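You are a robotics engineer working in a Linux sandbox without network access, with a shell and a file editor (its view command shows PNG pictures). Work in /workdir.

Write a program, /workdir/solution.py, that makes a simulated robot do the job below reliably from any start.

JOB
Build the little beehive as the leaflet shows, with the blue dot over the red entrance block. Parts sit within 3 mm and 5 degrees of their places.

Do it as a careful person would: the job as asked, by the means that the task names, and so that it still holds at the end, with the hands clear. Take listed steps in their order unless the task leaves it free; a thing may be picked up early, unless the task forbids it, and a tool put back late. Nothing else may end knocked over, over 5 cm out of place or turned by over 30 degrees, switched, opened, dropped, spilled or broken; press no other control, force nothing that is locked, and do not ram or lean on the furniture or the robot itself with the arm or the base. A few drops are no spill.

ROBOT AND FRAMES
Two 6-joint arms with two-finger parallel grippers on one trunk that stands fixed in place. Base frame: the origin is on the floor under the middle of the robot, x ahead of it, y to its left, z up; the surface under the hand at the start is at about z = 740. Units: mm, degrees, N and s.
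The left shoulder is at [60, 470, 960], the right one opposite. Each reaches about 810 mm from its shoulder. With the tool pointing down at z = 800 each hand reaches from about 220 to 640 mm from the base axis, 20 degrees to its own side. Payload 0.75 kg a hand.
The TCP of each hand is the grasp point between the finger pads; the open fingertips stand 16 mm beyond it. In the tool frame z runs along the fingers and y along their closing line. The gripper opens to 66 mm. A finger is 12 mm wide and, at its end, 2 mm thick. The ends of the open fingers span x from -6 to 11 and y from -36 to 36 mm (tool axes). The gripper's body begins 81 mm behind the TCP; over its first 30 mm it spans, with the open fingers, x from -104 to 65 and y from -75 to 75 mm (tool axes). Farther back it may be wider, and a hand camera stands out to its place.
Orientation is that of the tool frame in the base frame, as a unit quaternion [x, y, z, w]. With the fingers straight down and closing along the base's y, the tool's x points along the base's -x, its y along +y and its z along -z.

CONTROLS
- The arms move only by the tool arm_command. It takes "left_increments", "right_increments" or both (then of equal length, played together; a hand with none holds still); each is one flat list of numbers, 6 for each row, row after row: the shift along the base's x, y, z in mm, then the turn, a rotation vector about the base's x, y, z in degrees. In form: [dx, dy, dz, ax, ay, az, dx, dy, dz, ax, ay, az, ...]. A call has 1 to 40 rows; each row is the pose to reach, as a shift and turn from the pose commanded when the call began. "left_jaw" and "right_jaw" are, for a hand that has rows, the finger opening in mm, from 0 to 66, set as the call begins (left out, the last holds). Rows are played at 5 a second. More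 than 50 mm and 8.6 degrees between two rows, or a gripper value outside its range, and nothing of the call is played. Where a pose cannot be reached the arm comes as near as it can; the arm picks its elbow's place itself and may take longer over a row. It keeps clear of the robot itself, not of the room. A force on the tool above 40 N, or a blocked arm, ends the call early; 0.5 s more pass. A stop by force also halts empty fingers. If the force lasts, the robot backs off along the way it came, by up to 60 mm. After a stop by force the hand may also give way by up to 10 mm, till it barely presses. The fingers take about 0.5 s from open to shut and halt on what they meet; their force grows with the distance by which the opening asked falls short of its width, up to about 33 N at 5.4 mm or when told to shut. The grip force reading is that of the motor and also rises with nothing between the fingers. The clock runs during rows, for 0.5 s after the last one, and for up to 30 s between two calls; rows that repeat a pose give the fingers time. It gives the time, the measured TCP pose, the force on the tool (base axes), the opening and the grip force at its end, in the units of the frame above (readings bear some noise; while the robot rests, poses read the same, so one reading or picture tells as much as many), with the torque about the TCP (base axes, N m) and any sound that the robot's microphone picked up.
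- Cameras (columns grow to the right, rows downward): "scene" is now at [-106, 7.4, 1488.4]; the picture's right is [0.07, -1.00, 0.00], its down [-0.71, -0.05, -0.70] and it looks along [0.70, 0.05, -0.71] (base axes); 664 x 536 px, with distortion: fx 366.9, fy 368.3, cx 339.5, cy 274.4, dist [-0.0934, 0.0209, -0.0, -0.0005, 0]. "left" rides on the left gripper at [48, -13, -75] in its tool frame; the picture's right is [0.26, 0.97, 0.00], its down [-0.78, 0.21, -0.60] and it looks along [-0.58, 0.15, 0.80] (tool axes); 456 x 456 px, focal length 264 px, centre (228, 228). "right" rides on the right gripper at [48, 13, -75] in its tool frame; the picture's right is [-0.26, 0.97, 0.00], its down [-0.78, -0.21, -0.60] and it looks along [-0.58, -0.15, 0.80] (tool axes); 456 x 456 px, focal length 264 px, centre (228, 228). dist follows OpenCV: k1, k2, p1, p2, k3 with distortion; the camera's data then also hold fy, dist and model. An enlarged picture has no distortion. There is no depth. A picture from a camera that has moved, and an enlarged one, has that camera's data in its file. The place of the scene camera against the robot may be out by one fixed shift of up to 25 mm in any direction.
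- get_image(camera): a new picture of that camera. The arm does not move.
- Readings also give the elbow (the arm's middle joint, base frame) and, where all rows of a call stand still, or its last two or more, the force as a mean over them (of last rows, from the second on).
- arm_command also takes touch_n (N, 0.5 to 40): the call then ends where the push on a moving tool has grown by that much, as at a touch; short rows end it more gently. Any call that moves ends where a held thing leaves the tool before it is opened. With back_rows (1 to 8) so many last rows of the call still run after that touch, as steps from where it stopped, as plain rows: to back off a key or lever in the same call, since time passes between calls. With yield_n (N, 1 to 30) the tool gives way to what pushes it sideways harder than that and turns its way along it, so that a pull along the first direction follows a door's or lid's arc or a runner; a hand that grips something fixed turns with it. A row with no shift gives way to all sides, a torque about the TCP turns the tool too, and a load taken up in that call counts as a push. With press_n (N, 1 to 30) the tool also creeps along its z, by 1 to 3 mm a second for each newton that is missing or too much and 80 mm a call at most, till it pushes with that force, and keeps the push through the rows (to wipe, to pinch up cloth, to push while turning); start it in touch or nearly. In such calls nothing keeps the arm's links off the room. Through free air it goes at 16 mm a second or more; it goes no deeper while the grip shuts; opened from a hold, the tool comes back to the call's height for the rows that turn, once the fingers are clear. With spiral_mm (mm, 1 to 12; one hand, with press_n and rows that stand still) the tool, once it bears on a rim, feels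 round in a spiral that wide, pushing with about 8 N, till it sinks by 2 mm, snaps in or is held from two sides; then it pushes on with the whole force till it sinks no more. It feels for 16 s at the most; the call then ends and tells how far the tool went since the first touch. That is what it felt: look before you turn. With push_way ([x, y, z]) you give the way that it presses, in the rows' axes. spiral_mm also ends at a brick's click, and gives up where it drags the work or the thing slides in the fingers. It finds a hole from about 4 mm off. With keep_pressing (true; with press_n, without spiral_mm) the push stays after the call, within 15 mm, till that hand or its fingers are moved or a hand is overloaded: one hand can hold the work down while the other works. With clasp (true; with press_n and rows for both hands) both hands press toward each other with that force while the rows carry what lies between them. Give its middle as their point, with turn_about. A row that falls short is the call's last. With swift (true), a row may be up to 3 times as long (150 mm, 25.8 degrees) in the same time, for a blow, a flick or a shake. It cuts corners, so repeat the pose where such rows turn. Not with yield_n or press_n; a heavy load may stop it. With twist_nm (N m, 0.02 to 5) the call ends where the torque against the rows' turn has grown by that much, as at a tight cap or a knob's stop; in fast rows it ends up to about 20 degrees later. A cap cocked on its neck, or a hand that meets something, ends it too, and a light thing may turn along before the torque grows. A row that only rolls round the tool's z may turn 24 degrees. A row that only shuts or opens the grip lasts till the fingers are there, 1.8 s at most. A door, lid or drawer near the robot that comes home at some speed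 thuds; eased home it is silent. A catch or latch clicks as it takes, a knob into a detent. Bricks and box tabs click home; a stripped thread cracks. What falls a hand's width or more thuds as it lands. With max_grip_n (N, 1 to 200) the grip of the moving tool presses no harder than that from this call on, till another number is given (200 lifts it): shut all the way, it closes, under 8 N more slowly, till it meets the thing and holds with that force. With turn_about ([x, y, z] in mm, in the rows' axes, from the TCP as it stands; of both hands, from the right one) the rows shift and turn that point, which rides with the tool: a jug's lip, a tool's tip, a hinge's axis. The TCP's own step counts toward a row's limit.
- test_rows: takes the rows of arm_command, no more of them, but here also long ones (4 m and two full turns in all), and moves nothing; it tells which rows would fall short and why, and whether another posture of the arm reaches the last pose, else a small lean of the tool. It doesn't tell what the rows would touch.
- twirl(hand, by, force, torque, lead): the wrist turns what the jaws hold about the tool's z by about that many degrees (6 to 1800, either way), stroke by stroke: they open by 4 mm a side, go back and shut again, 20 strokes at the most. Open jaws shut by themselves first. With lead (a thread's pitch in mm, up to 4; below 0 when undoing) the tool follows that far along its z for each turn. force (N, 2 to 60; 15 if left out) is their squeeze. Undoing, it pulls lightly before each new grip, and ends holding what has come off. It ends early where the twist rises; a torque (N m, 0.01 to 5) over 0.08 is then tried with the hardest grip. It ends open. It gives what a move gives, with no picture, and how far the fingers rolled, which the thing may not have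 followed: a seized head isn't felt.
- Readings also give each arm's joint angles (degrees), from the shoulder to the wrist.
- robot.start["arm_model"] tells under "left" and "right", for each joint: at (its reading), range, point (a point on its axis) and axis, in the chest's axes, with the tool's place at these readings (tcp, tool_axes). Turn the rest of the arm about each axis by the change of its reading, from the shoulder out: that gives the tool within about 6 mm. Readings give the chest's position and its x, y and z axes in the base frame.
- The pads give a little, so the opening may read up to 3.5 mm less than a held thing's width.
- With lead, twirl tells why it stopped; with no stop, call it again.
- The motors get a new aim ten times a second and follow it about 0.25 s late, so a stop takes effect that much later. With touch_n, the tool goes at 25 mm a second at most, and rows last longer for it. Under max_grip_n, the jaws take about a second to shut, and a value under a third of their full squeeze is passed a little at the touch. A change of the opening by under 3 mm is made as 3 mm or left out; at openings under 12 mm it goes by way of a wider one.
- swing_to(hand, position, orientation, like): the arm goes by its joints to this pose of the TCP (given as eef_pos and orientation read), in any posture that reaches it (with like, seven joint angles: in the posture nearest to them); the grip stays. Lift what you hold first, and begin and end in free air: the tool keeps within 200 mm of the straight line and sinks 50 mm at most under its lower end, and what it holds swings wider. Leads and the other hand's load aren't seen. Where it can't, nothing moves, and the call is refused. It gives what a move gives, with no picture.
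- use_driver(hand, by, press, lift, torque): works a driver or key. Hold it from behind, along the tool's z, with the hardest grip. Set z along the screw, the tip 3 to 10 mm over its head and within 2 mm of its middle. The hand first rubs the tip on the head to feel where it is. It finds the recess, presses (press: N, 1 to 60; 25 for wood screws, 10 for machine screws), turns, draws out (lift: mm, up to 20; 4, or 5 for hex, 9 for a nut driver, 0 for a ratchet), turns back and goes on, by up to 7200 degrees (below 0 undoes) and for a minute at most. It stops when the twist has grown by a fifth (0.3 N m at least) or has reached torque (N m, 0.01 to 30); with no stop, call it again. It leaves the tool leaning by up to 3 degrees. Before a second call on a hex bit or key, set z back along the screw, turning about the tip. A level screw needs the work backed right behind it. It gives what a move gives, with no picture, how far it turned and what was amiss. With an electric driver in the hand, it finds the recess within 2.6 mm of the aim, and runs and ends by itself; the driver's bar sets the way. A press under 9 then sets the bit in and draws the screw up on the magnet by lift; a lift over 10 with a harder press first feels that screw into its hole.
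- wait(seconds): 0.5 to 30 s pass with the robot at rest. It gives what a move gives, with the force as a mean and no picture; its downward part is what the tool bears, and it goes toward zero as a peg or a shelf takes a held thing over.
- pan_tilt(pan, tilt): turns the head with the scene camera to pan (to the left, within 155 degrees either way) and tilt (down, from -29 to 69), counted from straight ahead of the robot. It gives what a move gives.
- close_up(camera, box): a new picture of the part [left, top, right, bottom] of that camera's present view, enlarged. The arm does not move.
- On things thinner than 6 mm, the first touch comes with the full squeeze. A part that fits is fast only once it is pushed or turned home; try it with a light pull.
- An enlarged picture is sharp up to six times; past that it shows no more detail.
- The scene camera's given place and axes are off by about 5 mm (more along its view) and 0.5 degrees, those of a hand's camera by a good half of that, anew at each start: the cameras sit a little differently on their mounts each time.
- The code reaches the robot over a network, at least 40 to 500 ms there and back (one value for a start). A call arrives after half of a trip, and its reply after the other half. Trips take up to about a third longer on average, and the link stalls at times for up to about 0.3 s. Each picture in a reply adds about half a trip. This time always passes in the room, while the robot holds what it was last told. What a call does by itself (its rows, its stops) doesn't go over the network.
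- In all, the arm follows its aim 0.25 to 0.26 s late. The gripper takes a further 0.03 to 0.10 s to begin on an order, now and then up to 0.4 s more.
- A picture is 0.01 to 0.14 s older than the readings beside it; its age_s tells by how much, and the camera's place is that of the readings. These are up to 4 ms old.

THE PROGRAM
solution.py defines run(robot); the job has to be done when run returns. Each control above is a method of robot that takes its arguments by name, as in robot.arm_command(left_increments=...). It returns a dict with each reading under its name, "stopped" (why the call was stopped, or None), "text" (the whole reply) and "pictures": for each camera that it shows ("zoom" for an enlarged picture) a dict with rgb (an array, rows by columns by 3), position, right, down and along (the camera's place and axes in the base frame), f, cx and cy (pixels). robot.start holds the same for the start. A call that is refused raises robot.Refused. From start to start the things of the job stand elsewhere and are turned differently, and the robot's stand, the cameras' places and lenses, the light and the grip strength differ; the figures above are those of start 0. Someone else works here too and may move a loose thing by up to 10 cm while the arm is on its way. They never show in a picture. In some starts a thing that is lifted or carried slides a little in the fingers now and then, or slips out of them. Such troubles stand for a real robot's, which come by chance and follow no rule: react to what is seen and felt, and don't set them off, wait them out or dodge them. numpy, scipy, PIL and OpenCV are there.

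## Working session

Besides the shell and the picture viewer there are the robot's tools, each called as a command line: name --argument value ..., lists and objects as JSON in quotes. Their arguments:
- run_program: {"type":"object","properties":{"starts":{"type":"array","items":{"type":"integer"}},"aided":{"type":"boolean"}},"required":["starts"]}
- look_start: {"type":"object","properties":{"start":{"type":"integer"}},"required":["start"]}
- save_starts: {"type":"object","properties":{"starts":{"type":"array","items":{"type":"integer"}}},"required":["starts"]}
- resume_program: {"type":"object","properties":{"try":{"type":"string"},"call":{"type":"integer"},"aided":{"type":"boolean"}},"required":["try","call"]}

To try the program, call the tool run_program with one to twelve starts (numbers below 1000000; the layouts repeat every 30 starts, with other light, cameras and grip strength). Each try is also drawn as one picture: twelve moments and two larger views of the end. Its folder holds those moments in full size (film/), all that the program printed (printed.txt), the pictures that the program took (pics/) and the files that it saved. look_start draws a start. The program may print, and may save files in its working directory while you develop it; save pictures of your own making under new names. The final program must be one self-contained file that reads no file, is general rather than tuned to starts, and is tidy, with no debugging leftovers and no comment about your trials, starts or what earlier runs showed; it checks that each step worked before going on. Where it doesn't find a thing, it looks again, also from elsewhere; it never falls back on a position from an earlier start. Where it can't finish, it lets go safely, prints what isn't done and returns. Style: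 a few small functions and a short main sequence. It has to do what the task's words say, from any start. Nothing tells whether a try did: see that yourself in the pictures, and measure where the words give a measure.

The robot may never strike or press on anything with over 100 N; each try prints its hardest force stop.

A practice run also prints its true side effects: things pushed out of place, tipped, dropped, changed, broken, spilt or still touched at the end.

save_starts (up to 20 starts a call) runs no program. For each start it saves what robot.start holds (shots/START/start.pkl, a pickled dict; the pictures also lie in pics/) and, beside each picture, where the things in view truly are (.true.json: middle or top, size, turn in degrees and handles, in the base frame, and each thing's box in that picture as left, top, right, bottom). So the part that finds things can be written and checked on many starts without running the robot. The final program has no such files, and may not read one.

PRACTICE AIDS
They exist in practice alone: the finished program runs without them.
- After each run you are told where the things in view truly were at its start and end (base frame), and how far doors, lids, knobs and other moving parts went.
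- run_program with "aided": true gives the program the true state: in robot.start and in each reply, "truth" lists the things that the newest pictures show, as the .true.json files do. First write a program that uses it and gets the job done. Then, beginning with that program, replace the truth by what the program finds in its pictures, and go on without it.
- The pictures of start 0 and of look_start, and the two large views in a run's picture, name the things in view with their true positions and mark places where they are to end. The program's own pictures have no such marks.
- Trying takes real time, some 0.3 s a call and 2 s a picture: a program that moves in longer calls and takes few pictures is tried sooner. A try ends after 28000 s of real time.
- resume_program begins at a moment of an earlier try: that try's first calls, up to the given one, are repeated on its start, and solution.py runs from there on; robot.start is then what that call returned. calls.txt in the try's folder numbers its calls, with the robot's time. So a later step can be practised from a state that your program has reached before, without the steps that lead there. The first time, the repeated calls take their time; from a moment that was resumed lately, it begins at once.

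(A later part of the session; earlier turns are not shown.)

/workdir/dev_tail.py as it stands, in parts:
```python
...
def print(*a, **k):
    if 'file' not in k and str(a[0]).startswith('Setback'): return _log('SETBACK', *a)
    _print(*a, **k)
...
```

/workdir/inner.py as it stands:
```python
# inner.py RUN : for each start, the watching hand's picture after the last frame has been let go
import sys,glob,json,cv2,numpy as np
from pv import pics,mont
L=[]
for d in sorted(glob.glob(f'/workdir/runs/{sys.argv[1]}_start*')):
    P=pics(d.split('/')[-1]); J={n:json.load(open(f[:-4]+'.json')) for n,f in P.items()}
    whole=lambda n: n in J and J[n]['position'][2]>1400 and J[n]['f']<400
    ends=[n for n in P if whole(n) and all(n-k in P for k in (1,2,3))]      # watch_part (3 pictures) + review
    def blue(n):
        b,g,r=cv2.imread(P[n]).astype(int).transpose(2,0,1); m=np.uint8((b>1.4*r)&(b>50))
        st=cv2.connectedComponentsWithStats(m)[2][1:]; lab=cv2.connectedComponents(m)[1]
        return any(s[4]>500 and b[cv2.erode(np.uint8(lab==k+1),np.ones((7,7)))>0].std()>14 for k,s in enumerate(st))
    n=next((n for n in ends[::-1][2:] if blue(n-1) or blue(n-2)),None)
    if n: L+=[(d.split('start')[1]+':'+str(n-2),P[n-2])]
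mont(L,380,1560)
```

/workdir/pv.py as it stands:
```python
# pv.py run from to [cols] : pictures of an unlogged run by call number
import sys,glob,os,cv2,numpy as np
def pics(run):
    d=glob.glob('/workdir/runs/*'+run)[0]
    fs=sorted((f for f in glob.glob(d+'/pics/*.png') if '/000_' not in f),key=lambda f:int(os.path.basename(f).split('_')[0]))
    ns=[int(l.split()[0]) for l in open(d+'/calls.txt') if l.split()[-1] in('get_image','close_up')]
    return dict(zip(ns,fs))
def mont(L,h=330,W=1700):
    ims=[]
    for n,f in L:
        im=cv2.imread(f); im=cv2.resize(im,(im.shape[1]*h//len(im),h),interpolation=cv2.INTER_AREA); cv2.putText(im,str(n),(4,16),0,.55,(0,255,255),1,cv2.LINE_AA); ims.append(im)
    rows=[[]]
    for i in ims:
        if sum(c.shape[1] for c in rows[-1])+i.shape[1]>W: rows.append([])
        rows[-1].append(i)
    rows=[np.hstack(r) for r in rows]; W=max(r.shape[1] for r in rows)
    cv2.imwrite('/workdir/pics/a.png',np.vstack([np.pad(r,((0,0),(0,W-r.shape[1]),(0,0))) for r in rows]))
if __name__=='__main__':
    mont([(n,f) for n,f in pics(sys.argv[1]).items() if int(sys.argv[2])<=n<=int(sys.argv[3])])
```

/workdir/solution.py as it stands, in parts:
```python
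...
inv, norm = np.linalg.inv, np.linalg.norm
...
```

run_program --starts '[197,198,199,212,213,214,215,216,217,218,219,220]'

```text
start 197: the program ran to its end; ended at 1549 s after 631 calls; force stops 0; side effects: none; picture: runs/031_start197/film.png
truly, at the start (base frame, mm): hive floor middle [419.0, 70.0, 766.0], turned -107.0 degrees; entrance block middle [273.0, 171.0, 748.0], turned -87.0 degrees; hive box middle [572.0, 401.0, 795.0], turned -156.0 degrees; queen screen middle [555.0, -343.0, 813.0], turned -73.0 degrees; bee feeder middle [288.0, -442.0, 797.0], turned 172.0 degrees; comb frame middle [497.0, -147.0, 803.0], turned -73.0 degrees; comb frame middle [509.0, -186.0, 803.0], turned -73.0 degrees; comb frame middle [520.0, -224.0, 803.0], turned -73.0 degrees; comb frame middle [531.0, -262.0, 803.0], turned -73.0 degrees; comb frame middle [543.0, -301.0, 803.0], turned -73.0 degrees; cover board middle [342.0, -194.0, 754.0], turned -93.0 degrees; hive roof middle [318.0, 369.0, 778.0], turned -91.0 degrees; comb rack middle [526.0, -243.0, 755.0], turned -73.0 degrees
truly, at the end (base frame, mm): hive floor middle [420.0, 69.0, 766.0], turned -107.0 degrees; entrance block middle [374.0, 84.0, 772.0], turned 73.0 degrees; hive box middle [429.0, 66.0, 835.0], turned -107.0 degrees; comb frame middle [454.0, 141.0, 837.0], turned 73.0 degrees; comb frame middle [421.0, 35.0, 837.0], turned 73.0 degrees; cover board middle [430.0, 66.0, 899.0], turned 73.0 degrees; hive roof middle [429.0, 65.0, 913.0], turned 73.0 degrees
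Setback: the board is not where it was.
The hive is built.

start 198: the program ran to its end; ended at 1455 s after 587 calls; force stops 0; side effects: none; picture: runs/031_start198/film.png
truly, at the start (base frame, mm): hive floor middle [379.0, 95.0, 766.0], turned -95.0 degrees; entrance block middle [543.0, -1.0, 748.0], turned -111.0 degrees; hive box middle [516.0, 383.0, 795.0], turned -98.0 degrees; queen screen middle [446.0, -295.0, 813.0], turned -99.0 degrees; bee feeder middle [348.0, -419.0, 797.0], turned -125.0 degrees; comb frame middle [476.0, -94.0, 803.0], turned -99.0 degrees; comb frame middle [470.0, -133.0, 803.0], turned -99.0 degrees; comb frame middle [464.0, -173.0, 803.0], turned -99.0 degrees; comb frame middle [458.0, -212.0, 803.0], turned -99.0 degrees; comb frame middle [452.0, -252.0, 803.0], turned -99.0 degrees; cover board middle [289.0, -177.0, 754.0], turned -92.0 degrees; hive roof middle [309.0, 385.0, 778.0], turned -91.0 degrees; comb rack middle [461.0, -193.0, 755.0], turned -99.0 degrees; beehive leaflet middle [727.0, 150.0, 873.0], turned -93.0 degrees
truly, at the end (base frame, mm): hive floor middle [380.0, 94.0, 766.0], turned -95.0 degrees; entrance block middle [333.0, 97.0, 772.0], turned -95.0 degrees; hive box middle [391.0, 93.0, 835.0], turned -95.0 degrees; comb frame middle [388.0, 62.0, 837.0], turned -94.0 degrees; comb frame middle [397.0, 173.0, 837.0], turned 85.0 degrees; comb frame middle [396.0, 145.0, 837.0], turned 85.0 degrees; cover board middle [391.0, 94.0, 899.0], turned -94.0 degrees; hive roof middle [391.0, 93.0, 913.0], turned 85.0 degrees
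Setback: the left arm: stopped in row 11 (left hand): the held thing left the tool; the commanded pose is now the measured one.
The hive is built.

start 199: the program ran to its end; ended at 1399 s after 602 calls; force stops 0; side effects: none; picture: runs/031_start199/film.png
truly, at the start (base frame, mm): hive floor middle [408.0, 107.0, 766.0], turned -93.0 degrees; entrance block middle [225.0, 133.0, 748.0], turned -107.0 degrees; hive box middle [478.0, 371.0, 795.0], turned -94.0 degrees; queen screen middle [473.0, -297.0, 813.0], turned -78.0 degrees; bee feeder middle [359.0, -424.0, 797.0], turned 104.0 degrees; comb frame middle [431.0, -97.0, 803.0], turned -78.0 degrees; comb frame middle [439.0, -136.0, 803.0], turned -78.0 degrees; comb frame middle [448.0, -176.0, 803.0], turned -78.0 degrees; comb frame middle [456.0, -215.0, 803.0], turned -78.0 degrees; comb frame middle [464.0, -254.0, 803.0], turned -78.0 degrees; cover board middle [270.0, -153.0, 754.0], turned -87.0 degrees; hive roof middle [289.0, 379.0, 778.0], turned -92.0 degrees; comb rack middle [452.0, -195.0, 755.0], turned -78.0 degrees; beehive leaflet middle [707.0, 158.0, 873.0], turned -88.0 degrees
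truly, at the end (base frame, mm): hive floor middle [408.0, 107.0, 766.0], turned -93.0 degrees; entrance block middle [361.0, 110.0, 772.0], turned -93.0 degrees; hive box middle [419.0, 106.0, 835.0], turned -93.0 degrees; comb frame middle [424.0, 185.0, 837.0], turned 87.0 degrees; comb frame middle [418.0, 74.0, 837.0], turned 87.0 degrees; comb frame middle [423.0, 157.0, 837.0], turned 87.0 degrees; cover board middle [420.0, 106.0, 899.0], turned 87.0 degrees; hive roof middle [420.0, 106.0, 913.0], turned 87.0 degrees
Setback: the board is not where it was.
The hive is built.

start 212: the program ran to its end; ended at 1410 s after 570 calls; force stops 0; side effects: none; picture: runs/031_start212/film.png
truly, at the start (base frame, mm): hive floor middle [473.0, 168.0, 766.0], turned -6.0 degrees; entrance block middle [327.0, 277.0, 748.0], turned -84.0 degrees; hive box middle [594.0, 389.0, 795.0], turned -93.0 degrees; queen screen middle [531.0, -176.0, 813.0], turned -98.0 degrees; bee feeder middle [486.0, -375.0, 797.0], turned -113.0 degrees; comb frame middle [558.0, 26.0, 803.0], turned -98.0 degrees; comb frame middle [553.0, -14.0, 803.0], turned -98.0 degrees; comb frame middle [547.0, -53.0, 803.0], turned -98.0 degrees; comb frame middle [542.0, -93.0, 803.0], turned -98.0 degrees; comb frame middle [537.0, -132.0, 803.0], turned -98.0 degrees; cover board middle [356.0, -70.0, 754.0], turned -95.0 degrees; hive roof middle [407.0, 462.0, 778.0], turned -89.0 degrees; comb rack middle [545.0, -73.0, 755.0], turned -98.0 degrees
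truly, at the end (base frame, mm): hive floor middle [473.0, 168.0, 766.0], turned -6.0 degrees; entrance block middle [468.0, 121.0, 772.0], turned 174.0 degrees; hive box middle [474.0, 178.0, 835.0], turned -6.0 degrees; comb frame middle [396.0, 186.0, 837.0], turned 174.0 degrees; comb frame middle [479.0, 177.0, 837.0], turned -6.0 degrees; cover board middle [474.0, 177.0, 899.0], turned -6.0 degrees; hive roof middle [475.0, 177.0, 913.0], turned 174.0 degrees
The hive is built.

start 213: the program ran to its end; ended at 1687 s after 643 calls; force stops 0; side effects: none; picture: runs/031_start213/film.png
truly, at the start (base frame, mm): hive floor middle [531.0, 180.0, 766.0], turned -102.0 degrees; entrance block middle [365.0, 168.0, 748.0], turned 120.0 degrees; hive box middle [629.0, 487.0, 795.0], turned -99.0 degrees; queen screen middle [565.0, -203.0, 813.0], turned -86.0 degrees; bee feeder middle [563.0, -291.0, 797.0], turned -68.0 degrees; comb frame middle [551.0, 1.0, 803.0], turned -86.0 degrees; comb frame middle [554.0, -39.0, 803.0], turned -86.0 degrees; comb frame middle [557.0, -79.0, 803.0], turned -86.0 degrees; comb frame middle [559.0, -119.0, 803.0], turned -86.0 degrees; comb frame middle [562.0, -159.0, 803.0], turned -86.0 degrees; cover board middle [379.0, -88.0, 754.0], turned -84.0 degrees; hive roof middle [433.0, 498.0, 778.0], turned -99.0 degrees
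truly, at the end (base frame, mm): hive floor middle [532.0, 179.0, 766.0], turned -102.0 degrees; entrance block middle [487.0, 187.0, 772.0], turned -102.0 degrees; hive box middle [543.0, 177.0, 835.0], turned -102.0 degrees; queen screen middle [532.0, 128.0, 825.0], turned 78.0 degrees; comb frame middle [560.0, 254.0, 837.0], turned 78.0 degrees; comb frame middle [537.0, 145.0, 837.0], turned 78.0 degrees; comb frame middle [548.0, 200.0, 837.0], turned 78.0 degrees; cover board middle [543.0, 176.0, 899.0], turned -102.0 degrees; hive roof middle [544.0, 176.0, 913.0], turned -102.0 degrees
Setback: the box is not where it was.
The hive is built.

start 214: the program ran to its end; ended at 1270 s after 563 calls; force stops 0; side effects: none; picture: runs/031_start214/film.png
truly, at the start (base frame, mm): hive floor middle [438.0, 223.0, 766.0], turned -23.0 degrees; entrance block middle [259.0, 215.0, 748.0], turned -76.0 degrees; hive box middle [498.0, 492.0, 795.0], turned -86.0 degrees; queen screen middle [517.0, -166.0, 813.0], turned -81.0 degrees; bee feeder middle [337.0, -220.0, 797.0], turned 77.0 degrees; comb frame middle [487.0, 36.0, 803.0], turned -81.0 degrees; comb frame middle [493.0, -4.0, 803.0], turned -81.0 degrees; comb frame middle [499.0, -44.0, 803.0], turned -81.0 degrees; comb frame middle [505.0, -83.0, 803.0], turned -81.0 degrees; comb frame middle [511.0, -123.0, 803.0], turned -81.0 degrees; cover board middle [307.0, -31.0, 754.0], turned -89.0 degrees; hive roof middle [295.0, 514.0, 778.0], turned -87.0 degrees; comb rack middle [502.0, -63.0, 755.0], turned -81.0 degrees
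truly, at the end (base frame, mm): hive floor middle [439.0, 223.0, 766.0], turned -24.0 degrees; entrance block middle [421.0, 179.0, 772.0], turned -24.0 degrees; hive box middle [444.0, 231.0, 835.0], turned -24.0 degrees; comb frame middle [372.0, 263.0, 837.0], turned 156.0 degrees; comb frame middle [474.0, 218.0, 837.0], turned 157.0 degrees; comb frame middle [397.0, 251.0, 837.0], turned -24.0 degrees; comb frame middle [448.0, 229.0, 837.0], turned -23.0 degrees; cover board middle [444.0, 231.0, 899.0], turned -24.0 degrees; hive roof middle [444.0, 232.0, 913.0], turned -24.0 degrees
The hive is built.

start 215: the program ran to its end; ended at 1487 s after 589 calls; force stops 0; side effects: none; picture: runs/031_start215/film.png
truly, at the start (base frame, mm): hive floor middle [409.0, 118.0, 766.0], turned 84.0 degrees; entrance block middle [272.0, 53.0, 748.0], turned 73.0 degrees; hive box middle [478.0, 408.0, 795.0], turned -85.0 degrees; queen screen middle [536.0, -274.0, 813.0], turned -84.0 degrees; bee feeder middle [418.0, -360.0, 797.0], turned -12.0 degrees; comb frame middle [514.0, -71.0, 803.0], turned -84.0 degrees; comb frame middle [518.0, -111.0, 803.0], turned -84.0 degrees; comb frame middle [522.0, -151.0, 803.0], turned -84.0 degrees; comb frame middle [527.0, -190.0, 803.0], turned -84.0 degrees; comb frame middle [531.0, -230.0, 803.0], turned -84.0 degrees; cover board middle [367.0, -156.0, 754.0], turned -80.0 degrees; hive roof middle [276.0, 383.0, 778.0], turned -82.0 degrees; comb rack middle [524.0, -171.0, 755.0], turned -84.0 degrees
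truly, at the end (base frame, mm): hive floor middle [409.0, 118.0, 766.0], turned 84.0 degrees; entrance block middle [456.0, 113.0, 772.0], turned 85.0 degrees; hive box middle [399.0, 119.0, 835.0], turned 84.0 degrees; cover board middle [399.0, 119.0, 899.0], turned -96.0 degrees; hive roof middle [398.0, 118.0, 913.0], turned 85.0 degrees
The hive is built.

start 216: the program ran to its end; ended at 1220 s after 564 calls; force stops 0; side effects: none; picture: runs/031_start216/film.png
truly, at the start (base frame, mm): hive floor middle [391.0, 134.0, 766.0], turned -154.0 degrees; entrance block middle [639.0, 177.0, 748.0], turned -56.0 degrees; hive box middle [599.0, 447.0, 795.0], turned -81.0 degrees; queen screen middle [559.0, -237.0, 813.0], turned -84.0 degrees; bee feeder middle [531.0, -382.0, 797.0], turned 106.0 degrees; comb frame middle [537.0, -34.0, 803.0], turned -84.0 degrees; comb frame middle [541.0, -74.0, 803.0], turned -84.0 degrees; comb frame middle [545.0, -114.0, 803.0], turned -84.0 degrees; comb frame middle [550.0, -154.0, 803.0], turned -84.0 degrees; comb frame middle [554.0, -193.0, 803.0], turned -84.0 degrees; cover board middle [355.0, -154.0, 754.0], turned -98.0 degrees; hive roof middle [387.0, 463.0, 778.0], turned -74.0 degrees; comb rack middle [548.0, -134.0, 755.0], turned -84.0 degrees
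truly, at the end (base frame, mm): hive floor middle [391.0, 135.0, 766.0], turned -154.0 degrees; entrance block middle [371.0, 177.0, 772.0], turned 26.0 degrees; hive box middle [396.0, 125.0, 835.0], turned -154.0 degrees; comb frame middle [468.0, 159.0, 837.0], turned 26.0 degrees; cover board middle [396.0, 124.0, 899.0], turned -154.0 degrees; hive roof middle [396.0, 124.0, 913.0], turned -154.0 degrees
The hive is built.

start 217: the program ran to its end; ended at 1351 s after 551 calls; force stops 0; side effects: none; picture: runs/031_start217/film.png
truly, at the start (base frame, mm): hive floor middle [440.0, 42.0, 766.0], turned -99.0 degrees; entrance block middle [277.0, 102.0, 748.0], turned -24.0 degrees; hive box middle [570.0, 286.0, 795.0], turned -96.0 degrees; queen screen middle [465.0, -326.0, 813.0], turned -97.0 degrees; bee feeder middle [322.0, -422.0, 797.0], turned 95.0 degrees; comb frame middle [490.0, -124.0, 803.0], turned -97.0 degrees; comb frame middle [485.0, -164.0, 803.0], turned -97.0 degrees; comb frame middle [480.0, -204.0, 803.0], turned -97.0 degrees; comb frame middle [475.0, -243.0, 803.0], turned -97.0 degrees; comb frame middle [470.0, -283.0, 803.0], turned -97.0 degrees; cover board middle [320.0, -195.0, 754.0], turned -90.0 degrees; hive roof middle [376.0, 366.0, 778.0], turned 76.0 degrees; comb rack middle [478.0, -223.0, 755.0], turned -97.0 degrees; beehive leaflet middle [737.0, -35.0, 873.0], turned -98.0 degrees
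truly, at the end (base frame, mm): hive floor middle [440.0, 43.0, 766.0], turned -99.0 degrees; entrance block middle [393.0, 50.0, 772.0], turned 81.0 degrees; hive box middle [451.0, 42.0, 835.0], turned -99.0 degrees; comb frame middle [447.0, 11.0, 837.0], turned -99.0 degrees; comb frame middle [463.0, 121.0, 837.0], turned 81.0 degrees; cover board middle [450.0, 42.0, 899.0], turned 81.0 degrees; hive roof middle [452.0, 42.0, 913.0], turned -99.0 degrees
The hive is built.

start 218: the program ran to its end; ended at 1587 s after 697 calls; force stops 0; side effects: none; picture: runs/031_start218/film.png
truly, at the start (base frame, mm): hive floor middle [447.0, 111.0, 766.0], turned -83.0 degrees; entrance block middle [286.0, 30.0, 748.0], turned -73.0 degrees; hive box middle [499.0, 400.0, 795.0], turned -83.0 degrees; queen screen middle [583.0, -273.0, 813.0], turned -68.0 degrees; bee feeder middle [560.0, -393.0, 797.0], turned 85.0 degrees; comb frame middle [508.0, -84.0, 803.0], turned -68.0 degrees; comb frame middle [523.0, -121.0, 803.0], turned -68.0 degrees; comb frame middle [538.0, -158.0, 803.0], turned -68.0 degrees; comb frame middle [552.0, -195.0, 803.0], turned -68.0 degrees; comb frame middle [567.0, -232.0, 803.0], turned -68.0 degrees; cover board middle [366.0, -195.0, 754.0], turned -77.0 degrees; hive roof middle [323.0, 365.0, 778.0], turned -79.0 degrees; comb rack middle [545.0, -177.0, 755.0], turned -68.0 degrees; beehive leaflet middle [736.0, 112.0, 873.0], turned -83.0 degrees
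truly, at the end (base frame, mm): hive floor middle [447.0, 110.0, 766.0], turned -84.0 degrees; entrance block middle [401.0, 104.0, 772.0], turned 97.0 degrees; hive box middle [458.0, 110.0, 835.0], turned -84.0 degrees; comb frame middle [462.0, 78.0, 837.0], turned 97.0 degrees; cover board middle [458.0, 111.0, 899.0], turned 96.0 degrees; hive roof middle [458.0, 110.0, 913.0], turned 96.0 degrees
Setback: the board is not where it was.
The hive is built.

start 219: the program ran to its end; ended at 1344 s after 565 calls; force stops 0; side effects: none; picture: runs/031_start219/film.png
truly, at the start (base frame, mm): hive floor middle [452.0, 141.0, 766.0], turned -179.0 degrees; entrance block middle [253.0, 49.0, 748.0], turned 67.0 degrees; hive box middle [578.0, 440.0, 795.0], turned 167.0 degrees; queen screen middle [437.0, -233.0, 813.0], turned -85.0 degrees; bee feeder middle [279.0, -370.0, 797.0], turned 91.0 degrees; comb frame middle [418.0, -30.0, 803.0], turned -85.0 degrees; comb frame middle [422.0, -70.0, 803.0], turned -85.0 degrees; comb frame middle [425.0, -110.0, 803.0], turned -85.0 degrees; comb frame middle [429.0, -150.0, 803.0], turned -85.0 degrees; comb frame middle [433.0, -190.0, 803.0], turned -85.0 degrees; cover board middle [257.0, -120.0, 754.0], turned -92.0 degrees; hive roof middle [327.0, 411.0, 778.0], turned -101.0 degrees; comb rack middle [427.0, -130.0, 755.0], turned -85.0 degrees; beehive leaflet middle [731.0, 71.0, 873.0], turned -90.0 degrees
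truly, at the end (base frame, mm): hive floor middle [452.0, 141.0, 766.0], turned -179.0 degrees; hive box middle [453.0, 131.0, 835.0], turned -179.0 degrees; comb frame middle [534.0, 132.0, 837.0], turned -179.0 degrees; comb frame middle [422.0, 131.0, 837.0], turned 1.0 degrees; cover board middle [454.0, 131.0, 899.0], turned 1.0 degrees; hive roof middle [454.0, 131.0, 913.0], turned -179.0 degrees
The hive is built.

start 220: the program ran to its end; ended at 1427 s after 629 calls; force stops 0; side effects: none; picture: runs/031_start220/film.png
truly, at the start (base frame, mm): hive floor middle [412.0, 44.0, 766.0], turned 78.0 degrees; entrance block middle [265.0, 12.0, 748.0], turned 58.0 degrees; hive box middle [588.0, 410.0, 795.0], turned 162.0 degrees; queen screen middle [555.0, -331.0, 813.0], turned -93.0 degrees; bee feeder middle [618.0, -442.0, 797.0], turned -4.0 degrees; comb frame middle [567.0, -127.0, 803.0], turned -93.0 degrees; comb frame middle [564.0, -167.0, 803.0], turned -93.0 degrees; comb frame middle [562.0, -207.0, 803.0], turned -93.0 degrees; comb frame middle [560.0, -247.0, 803.0], turned -93.0 degrees; comb frame middle [557.0, -287.0, 803.0], turned -93.0 degrees; cover board middle [354.0, -256.0, 754.0], turned -93.0 degrees; hive roof middle [353.0, 331.0, 778.0], turned -92.0 degrees; comb rack middle [561.0, -227.0, 755.0], turned -93.0 degrees
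truly, at the end (base frame, mm): hive floor middle [411.0, 44.0, 766.0], turned 79.0 degrees; entrance block middle [458.0, 34.0, 772.0], turned 79.0 degrees; hive box middle [401.0, 45.0, 835.0], turned 78.0 degrees; comb frame middle [408.0, 77.0, 837.0], turned 79.0 degrees; cover board middle [402.0, 46.0, 899.0], turned 79.0 degrees; hive roof middle [402.0, 45.0, 913.0], turned 79.0 degrees
Setback: the left arm: stopped in row 12 (left hand): the held thing left the tool; the commanded pose is now the measured one.
Setback: the screen has turned in the fingers.
The hive is built.
```

```bash
cd /workdir; cat > m31.py <<'E'
import numpy as np
D={
197:'F 420 69 766 -107;K 374 84 772 73;B 429 66 835 -107;f 454 141 837 73;f 421 35 837 73;C 430 66 899 73;R 429 65 913 73',
198:'F 380 94 766 -95;K 333 97 772 -95;B 391 93 835 -95;f 388 62 837 -94;f 397 173 837 85;f 396 145 837 85;C 391 94 899 -94;R 391 93 913 85',
199:'F 408 107 766 -93;K 361 110 772 -93;B 419 106 835 -93;f 424 185 837 87;f 418 74 837 87;f 423 157 837 87;C 420 106 899 87;R 420 106 913 87',
212:'F 473 168 766 -6;K 468 121 772 174;B 474 178 835 -6;f 396 186 837 174;f 479 177 837 -6;C 474 177 899 -6;R 475 177 913 174',
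213:'F 532 179 766 -102;K 487 187 772 -102;B 543 177 835 -102;S 532 128 825 78;f 560 254 837 78;f 537 145 837 78;f 548 200 837 78;C 543 176 899 -102;R 544 176 913 -102',
214:'F 439 223 766 -24;K 421 179 772 -24;B 444 231 835 -24;f 372 263 837 156;f 474 218 837 157;f 397 251 837 -24;f 448 229 837 -23;C 444 231 899 -24;R 444 232 913 -24',
215:'F 409 118 766 84;K 456 113 772 85;B 399 119 835 84;C 399 119 899 -96;R 398 118 913 85',
216:'F 391 135 766 -154;K 371 177 772 26;B 396 125 835 -154;f 468 159 837 26;C 396 124 899 -154;R 396 124 913 -154',
217:'F 440 43 766 -99;K 393 50 772 81;B 451 42 835 -99;f 447 11 837 -99;f 463 121 837 81;C 450 42 899 81;R 452 42 913 -99',
218:'F 447 110 766 -84;K 401 104 772 97;B 458 110 835 -84;f 462 78 837 97;C 458 111 899 96;R 458 110 913 96',
219:'F 452 141 766 -179;B 453 131 835 -179;f 534 132 837 -179;f 422 131 837 1;C 454 131 899 1;R 454 131 913 -179',
220:'F 411 44 766 79;K 458 34 772 79;B 401 45 835 78;f 408 77 837 79;C 402 46 899 79;R 402 45 913 79'}
W={'K':[(0,-57.5,772)],'B':[(0,0,835)],'S':[(50,0,825)],'f':[(x,0,837) for x in range(-80,33,28)],'C':[(0,0,899)],'R':[(0,0,913)]}
for s,t in D.items():
    P=[(p.split()[0],np.array(p.split()[1:],float)) for p in t.split(';')]; F=P[0][1]; a=np.radians(F[3]); R=np.array([[np.cos(a),np.sin(a)],[-np.sin(a),np.cos(a)]])
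    o=[]
    for n,p in P[1:]:
        q=np.r_[R@(p-F)[:2]-(0,10.5),p[2]]; per=360 if n=='B' else 180
        o.append((min(np.linalg.norm(q-w) for w in W[n]),abs((p[3]-F[3]+per/2)%per-per/2),n))
    print(s,'worst %.1f mm (%s)'%(max(o)[0],max(o)[2]),'worst turn',max(x[1] for x in o))
E
python m31.py; python inner.py 031 2>/dev/null; cp pics/a.png pics/inner31.png; python - <<'E'
import glob,cv2,numpy as np
ims=[]
for d in sorted(glob.glob('/workdir/runs/031_start*')):
    im=cv2.imread(sorted(glob.glob(d+'/film/*.png'))[-1]); h,w=im.shape[:2]; im=cv2.resize(im[int(.22*h):int(.75*h),int(.12*w):int(.9*w)],(500,275)); cv2.putText(im,d[-3:],(4,16),0,.6,(0,255,255),2); ims.append(im)
cv2.imwrite('/workdir/pics/end31.png',np.vstack([np.hstack(ims[i:i+3]) for i in range(0,12,3)]))
E
cmp solution.py old/final_d.py && cmp solution.py runs/031_start220/solution.py && echo same
```

```text
197 worst 1.6 mm (K) worst turn 0.0
198 worst 1.1 mm (K) worst turn 1.0
199 worst 2.3 mm (f) worst turn 0.0
212 worst 1.7 mm (R) worst turn 0.0
213 worst 2.0 mm (K) worst turn 0.0
214 worst 3.0 mm (f) worst turn 1.0
215 worst 1.2 mm (R) worst turn 1.0
216 worst 1.7 mm (f) worst turn 0.0
217 worst 2.1 mm (f) worst turn 0.0
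218 worst 1.8 mm (f) worst turn 1.0
219 worst 2.1 mm (f) worst turn 0.0
220 worst 1.6 mm (R) worst turn 1.0
same
```

View /workdir/pics/inner31.png

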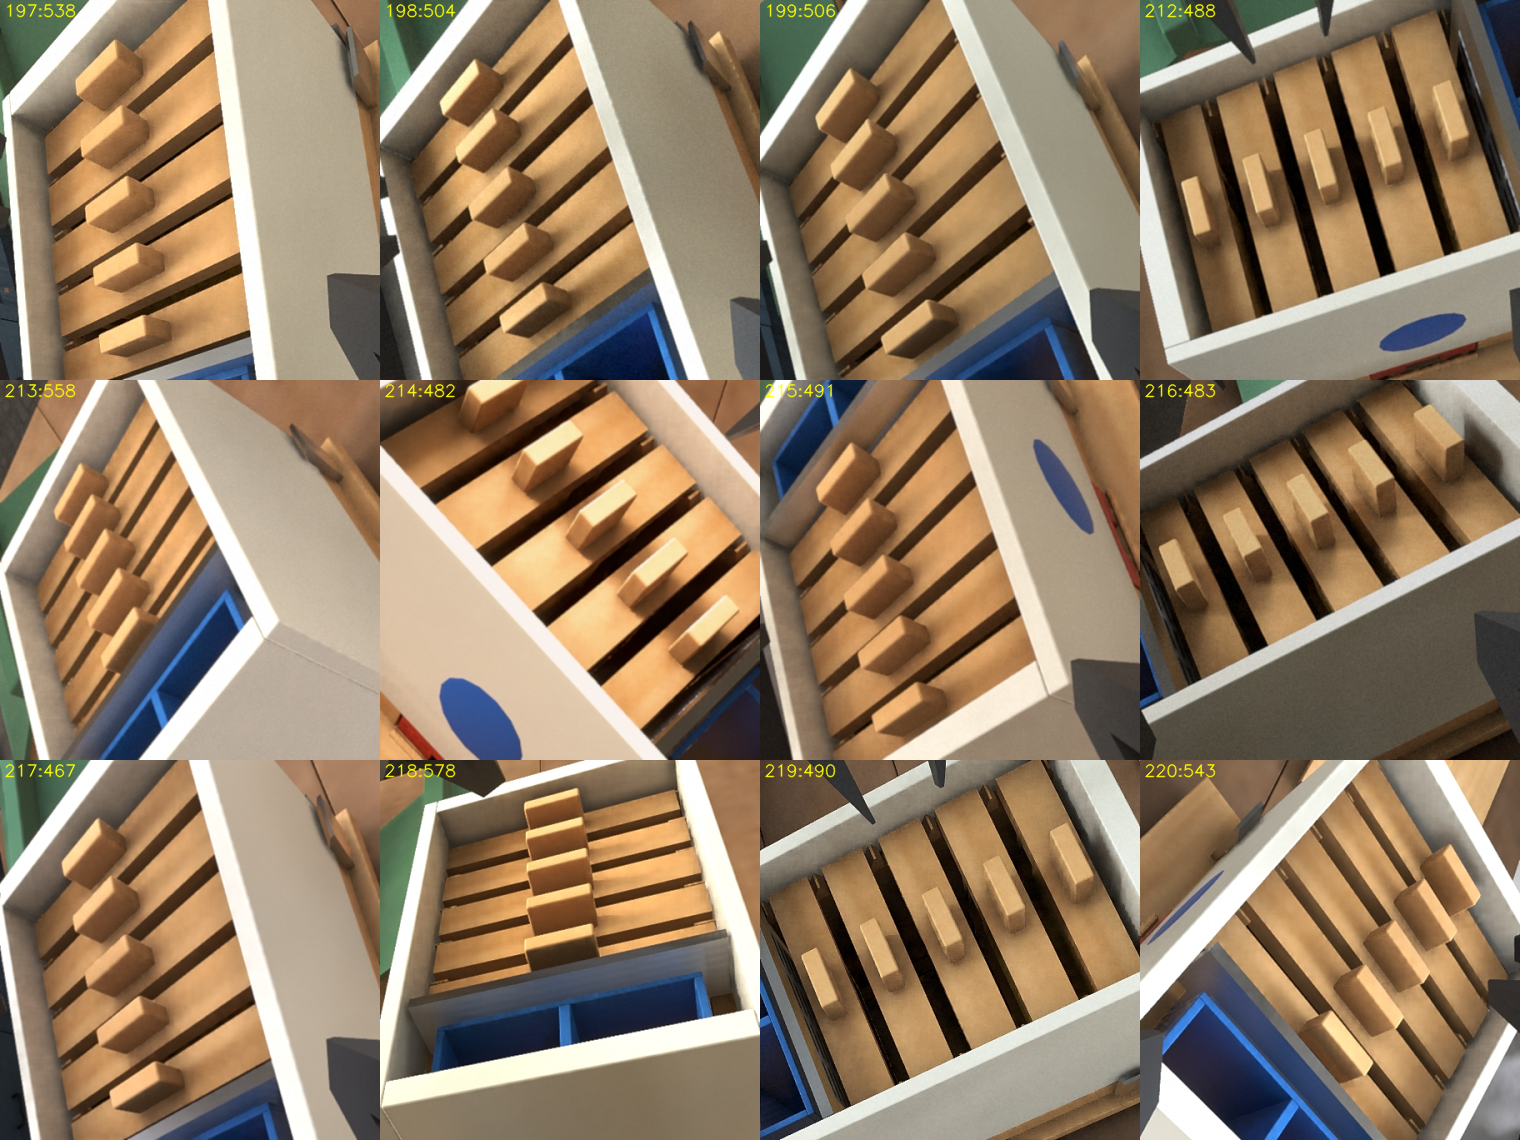

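View /workdir/pics/end31.png

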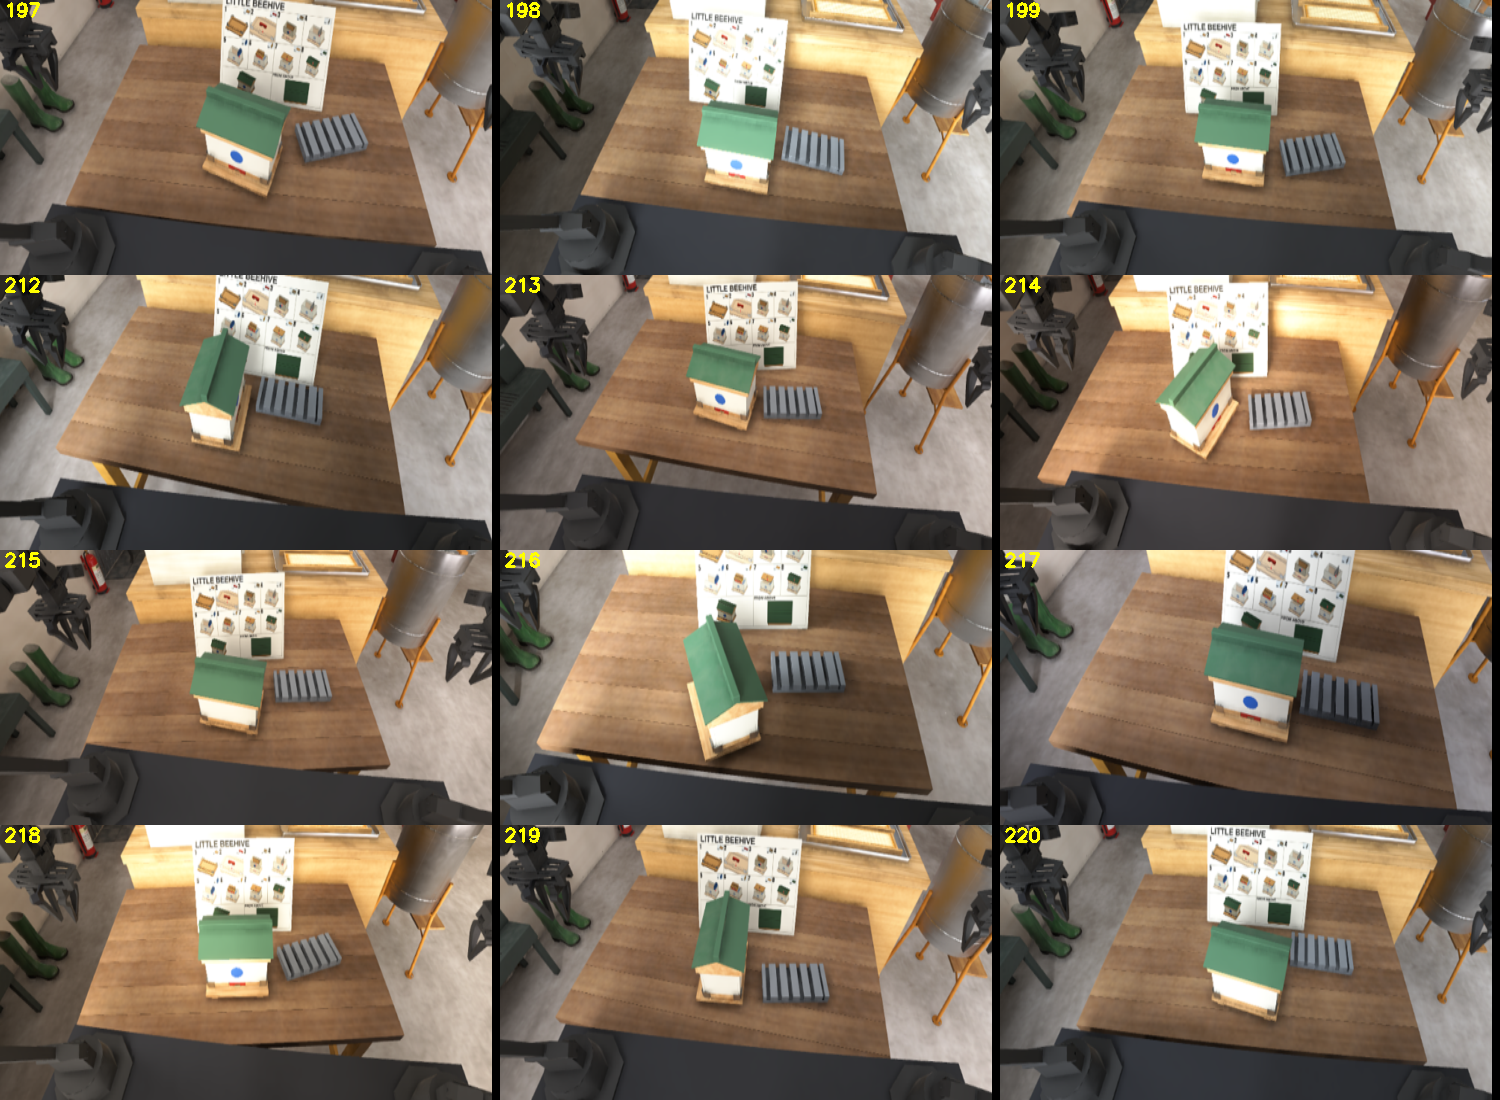

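```bash
cd /workdir && ls && cmp solution.py old/final_d.py && echo same && wc solution.py && python3 -m py_compile solution.py && echo compiles && grep -n -E "open\(|imwrite|pickle|truth|\.save\(|np\.load|import " solution.py; ls -d */ | head -50; ls runs 2>/dev/null | tail -5
```

```text
ba.py
ba_cams.pkl
ba_models.py
big.py
build.sh
col.py
dev.py
dev_drag.py
dev_drops.py
dev_extra.py
dev_redo.py
dev_tail.py
dr.sh
drops
dv.py
e1.py
ed.py
endp.py
ev.sh
fr.py
fr2.py
fr3.py
fr4.py
inner.py
kcov.py
kdrop.py
kin1.pkl
kshove.py
ksim.py
ktake.py
kwhy.py
lay.py
lg.sh
m31.py
mont.py
o1.txt
o2.txt
o3.txt
old
ov.py
pics
prof.out
pv.py
rp.py
runs
rwhy.py
seat.py
shots
solution.py
src
start0
t1.py
t10.py
t2.py
t3.py
t4.py
t5.py
t6.py
t7.py
t8.py
t9.py
tables.pkl
tb.py
tcal.py
tconv.py
tfind.py
tfing.py
tl.py
tlf.py
tplan.py
tru.py
ttab.py
undef.py
v1.py
why.py
same
 1939 11959 95510 solution.py
compiles
7:from collections import namedtuple
8:from contextlib import suppress
9:from functools import cache
10:from itertools import combinations, islice, permutations, product
11:from operator import attrgetter
13:import cv2
14:import numpy as np
15:from scipy.linalg import block_diag
16:from scipy.spatial import ConvexHull
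17:from scipy.spatial.transform import Rotation
__pycache__/
drops/
old/
pics/
runs/
shots/
src/
start0/
031_start216
031_start217
031_start218
031_start219
031_start220
```

View /workdir/pics/end31.png

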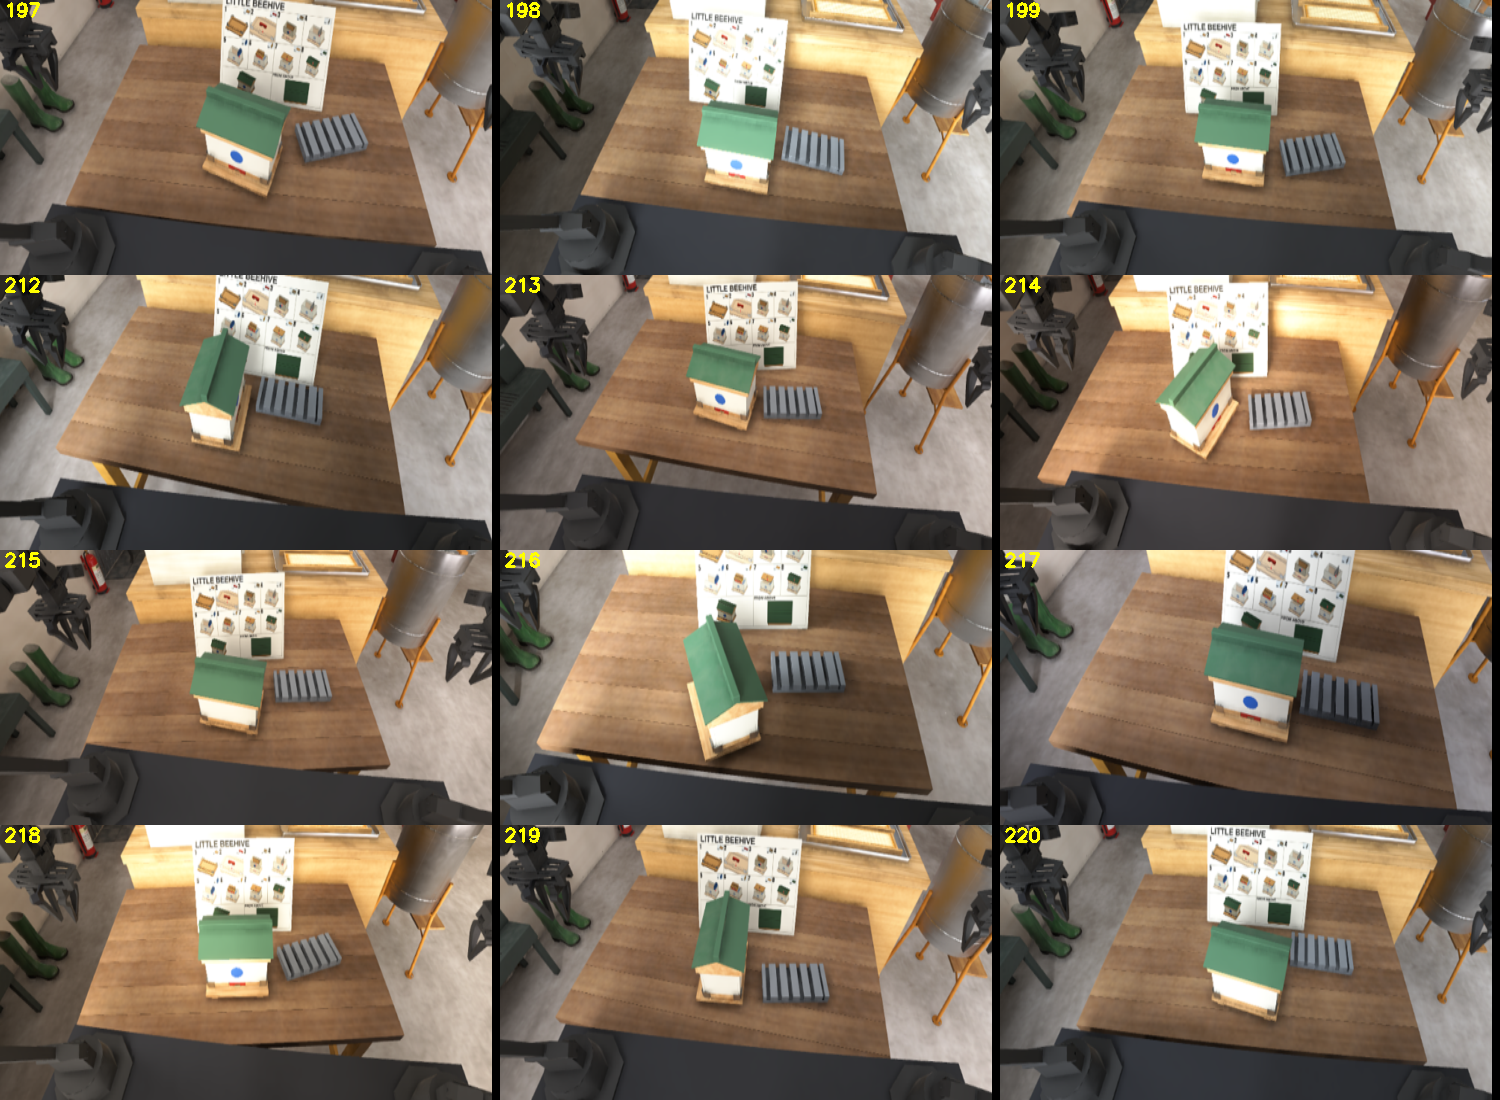

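View /workdir/pics/inner31.png

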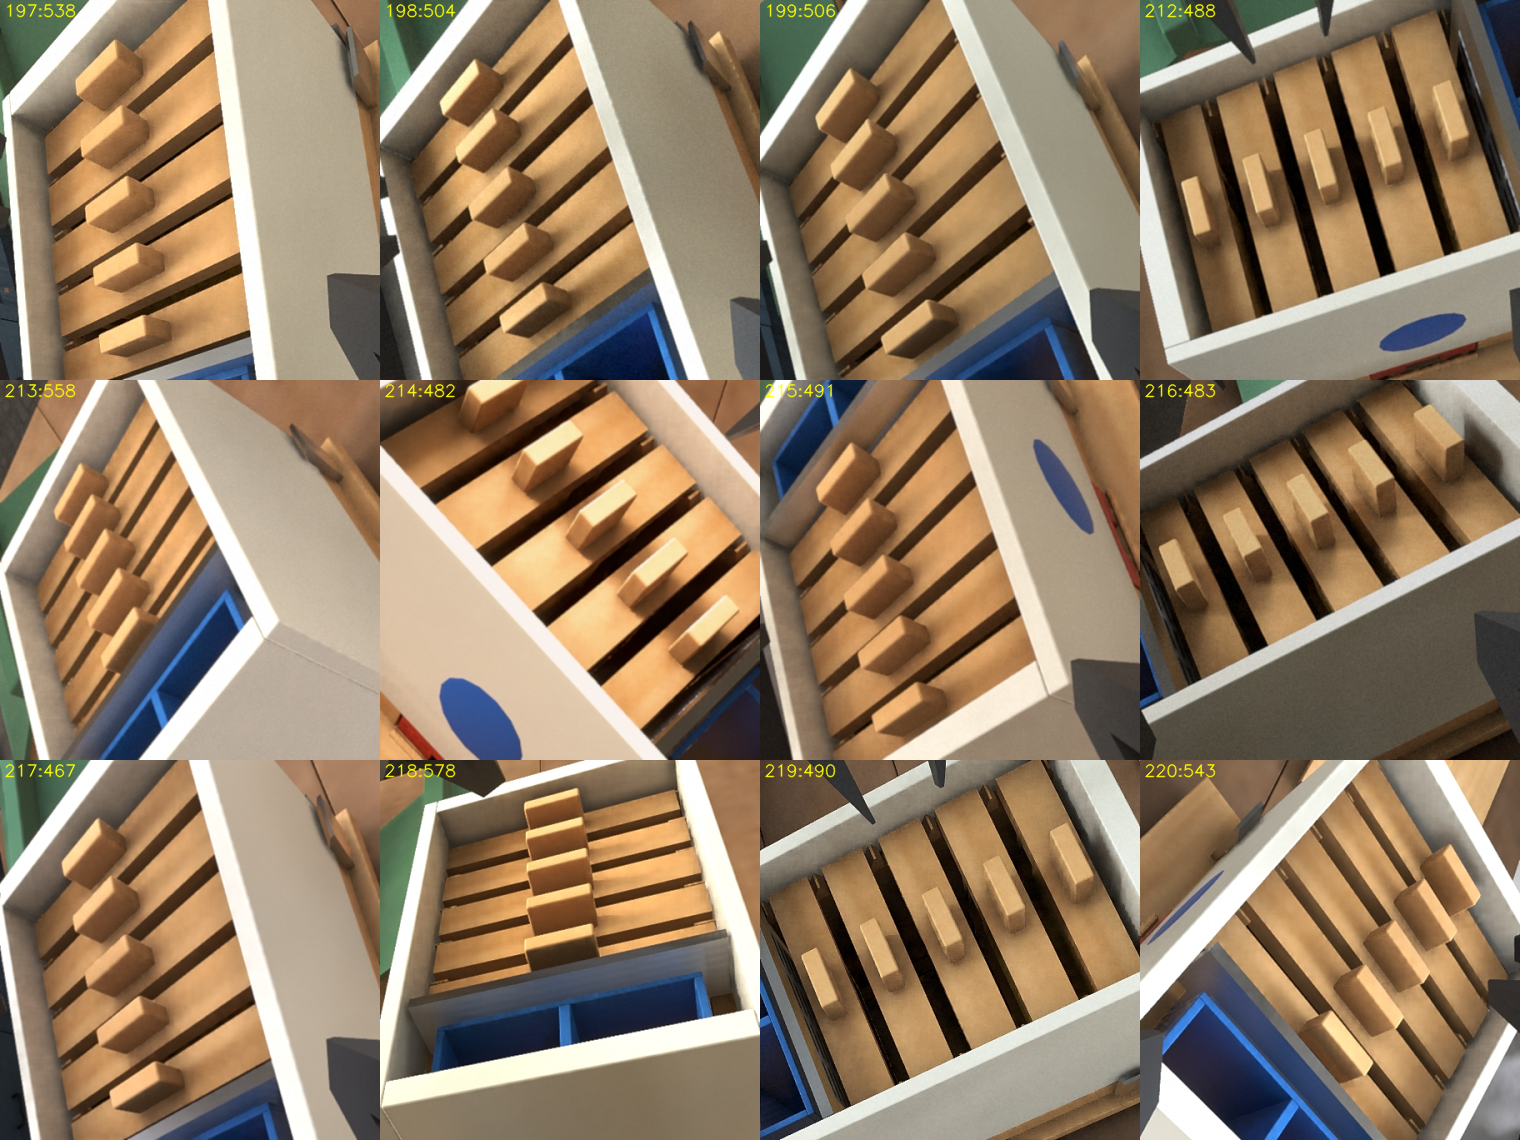

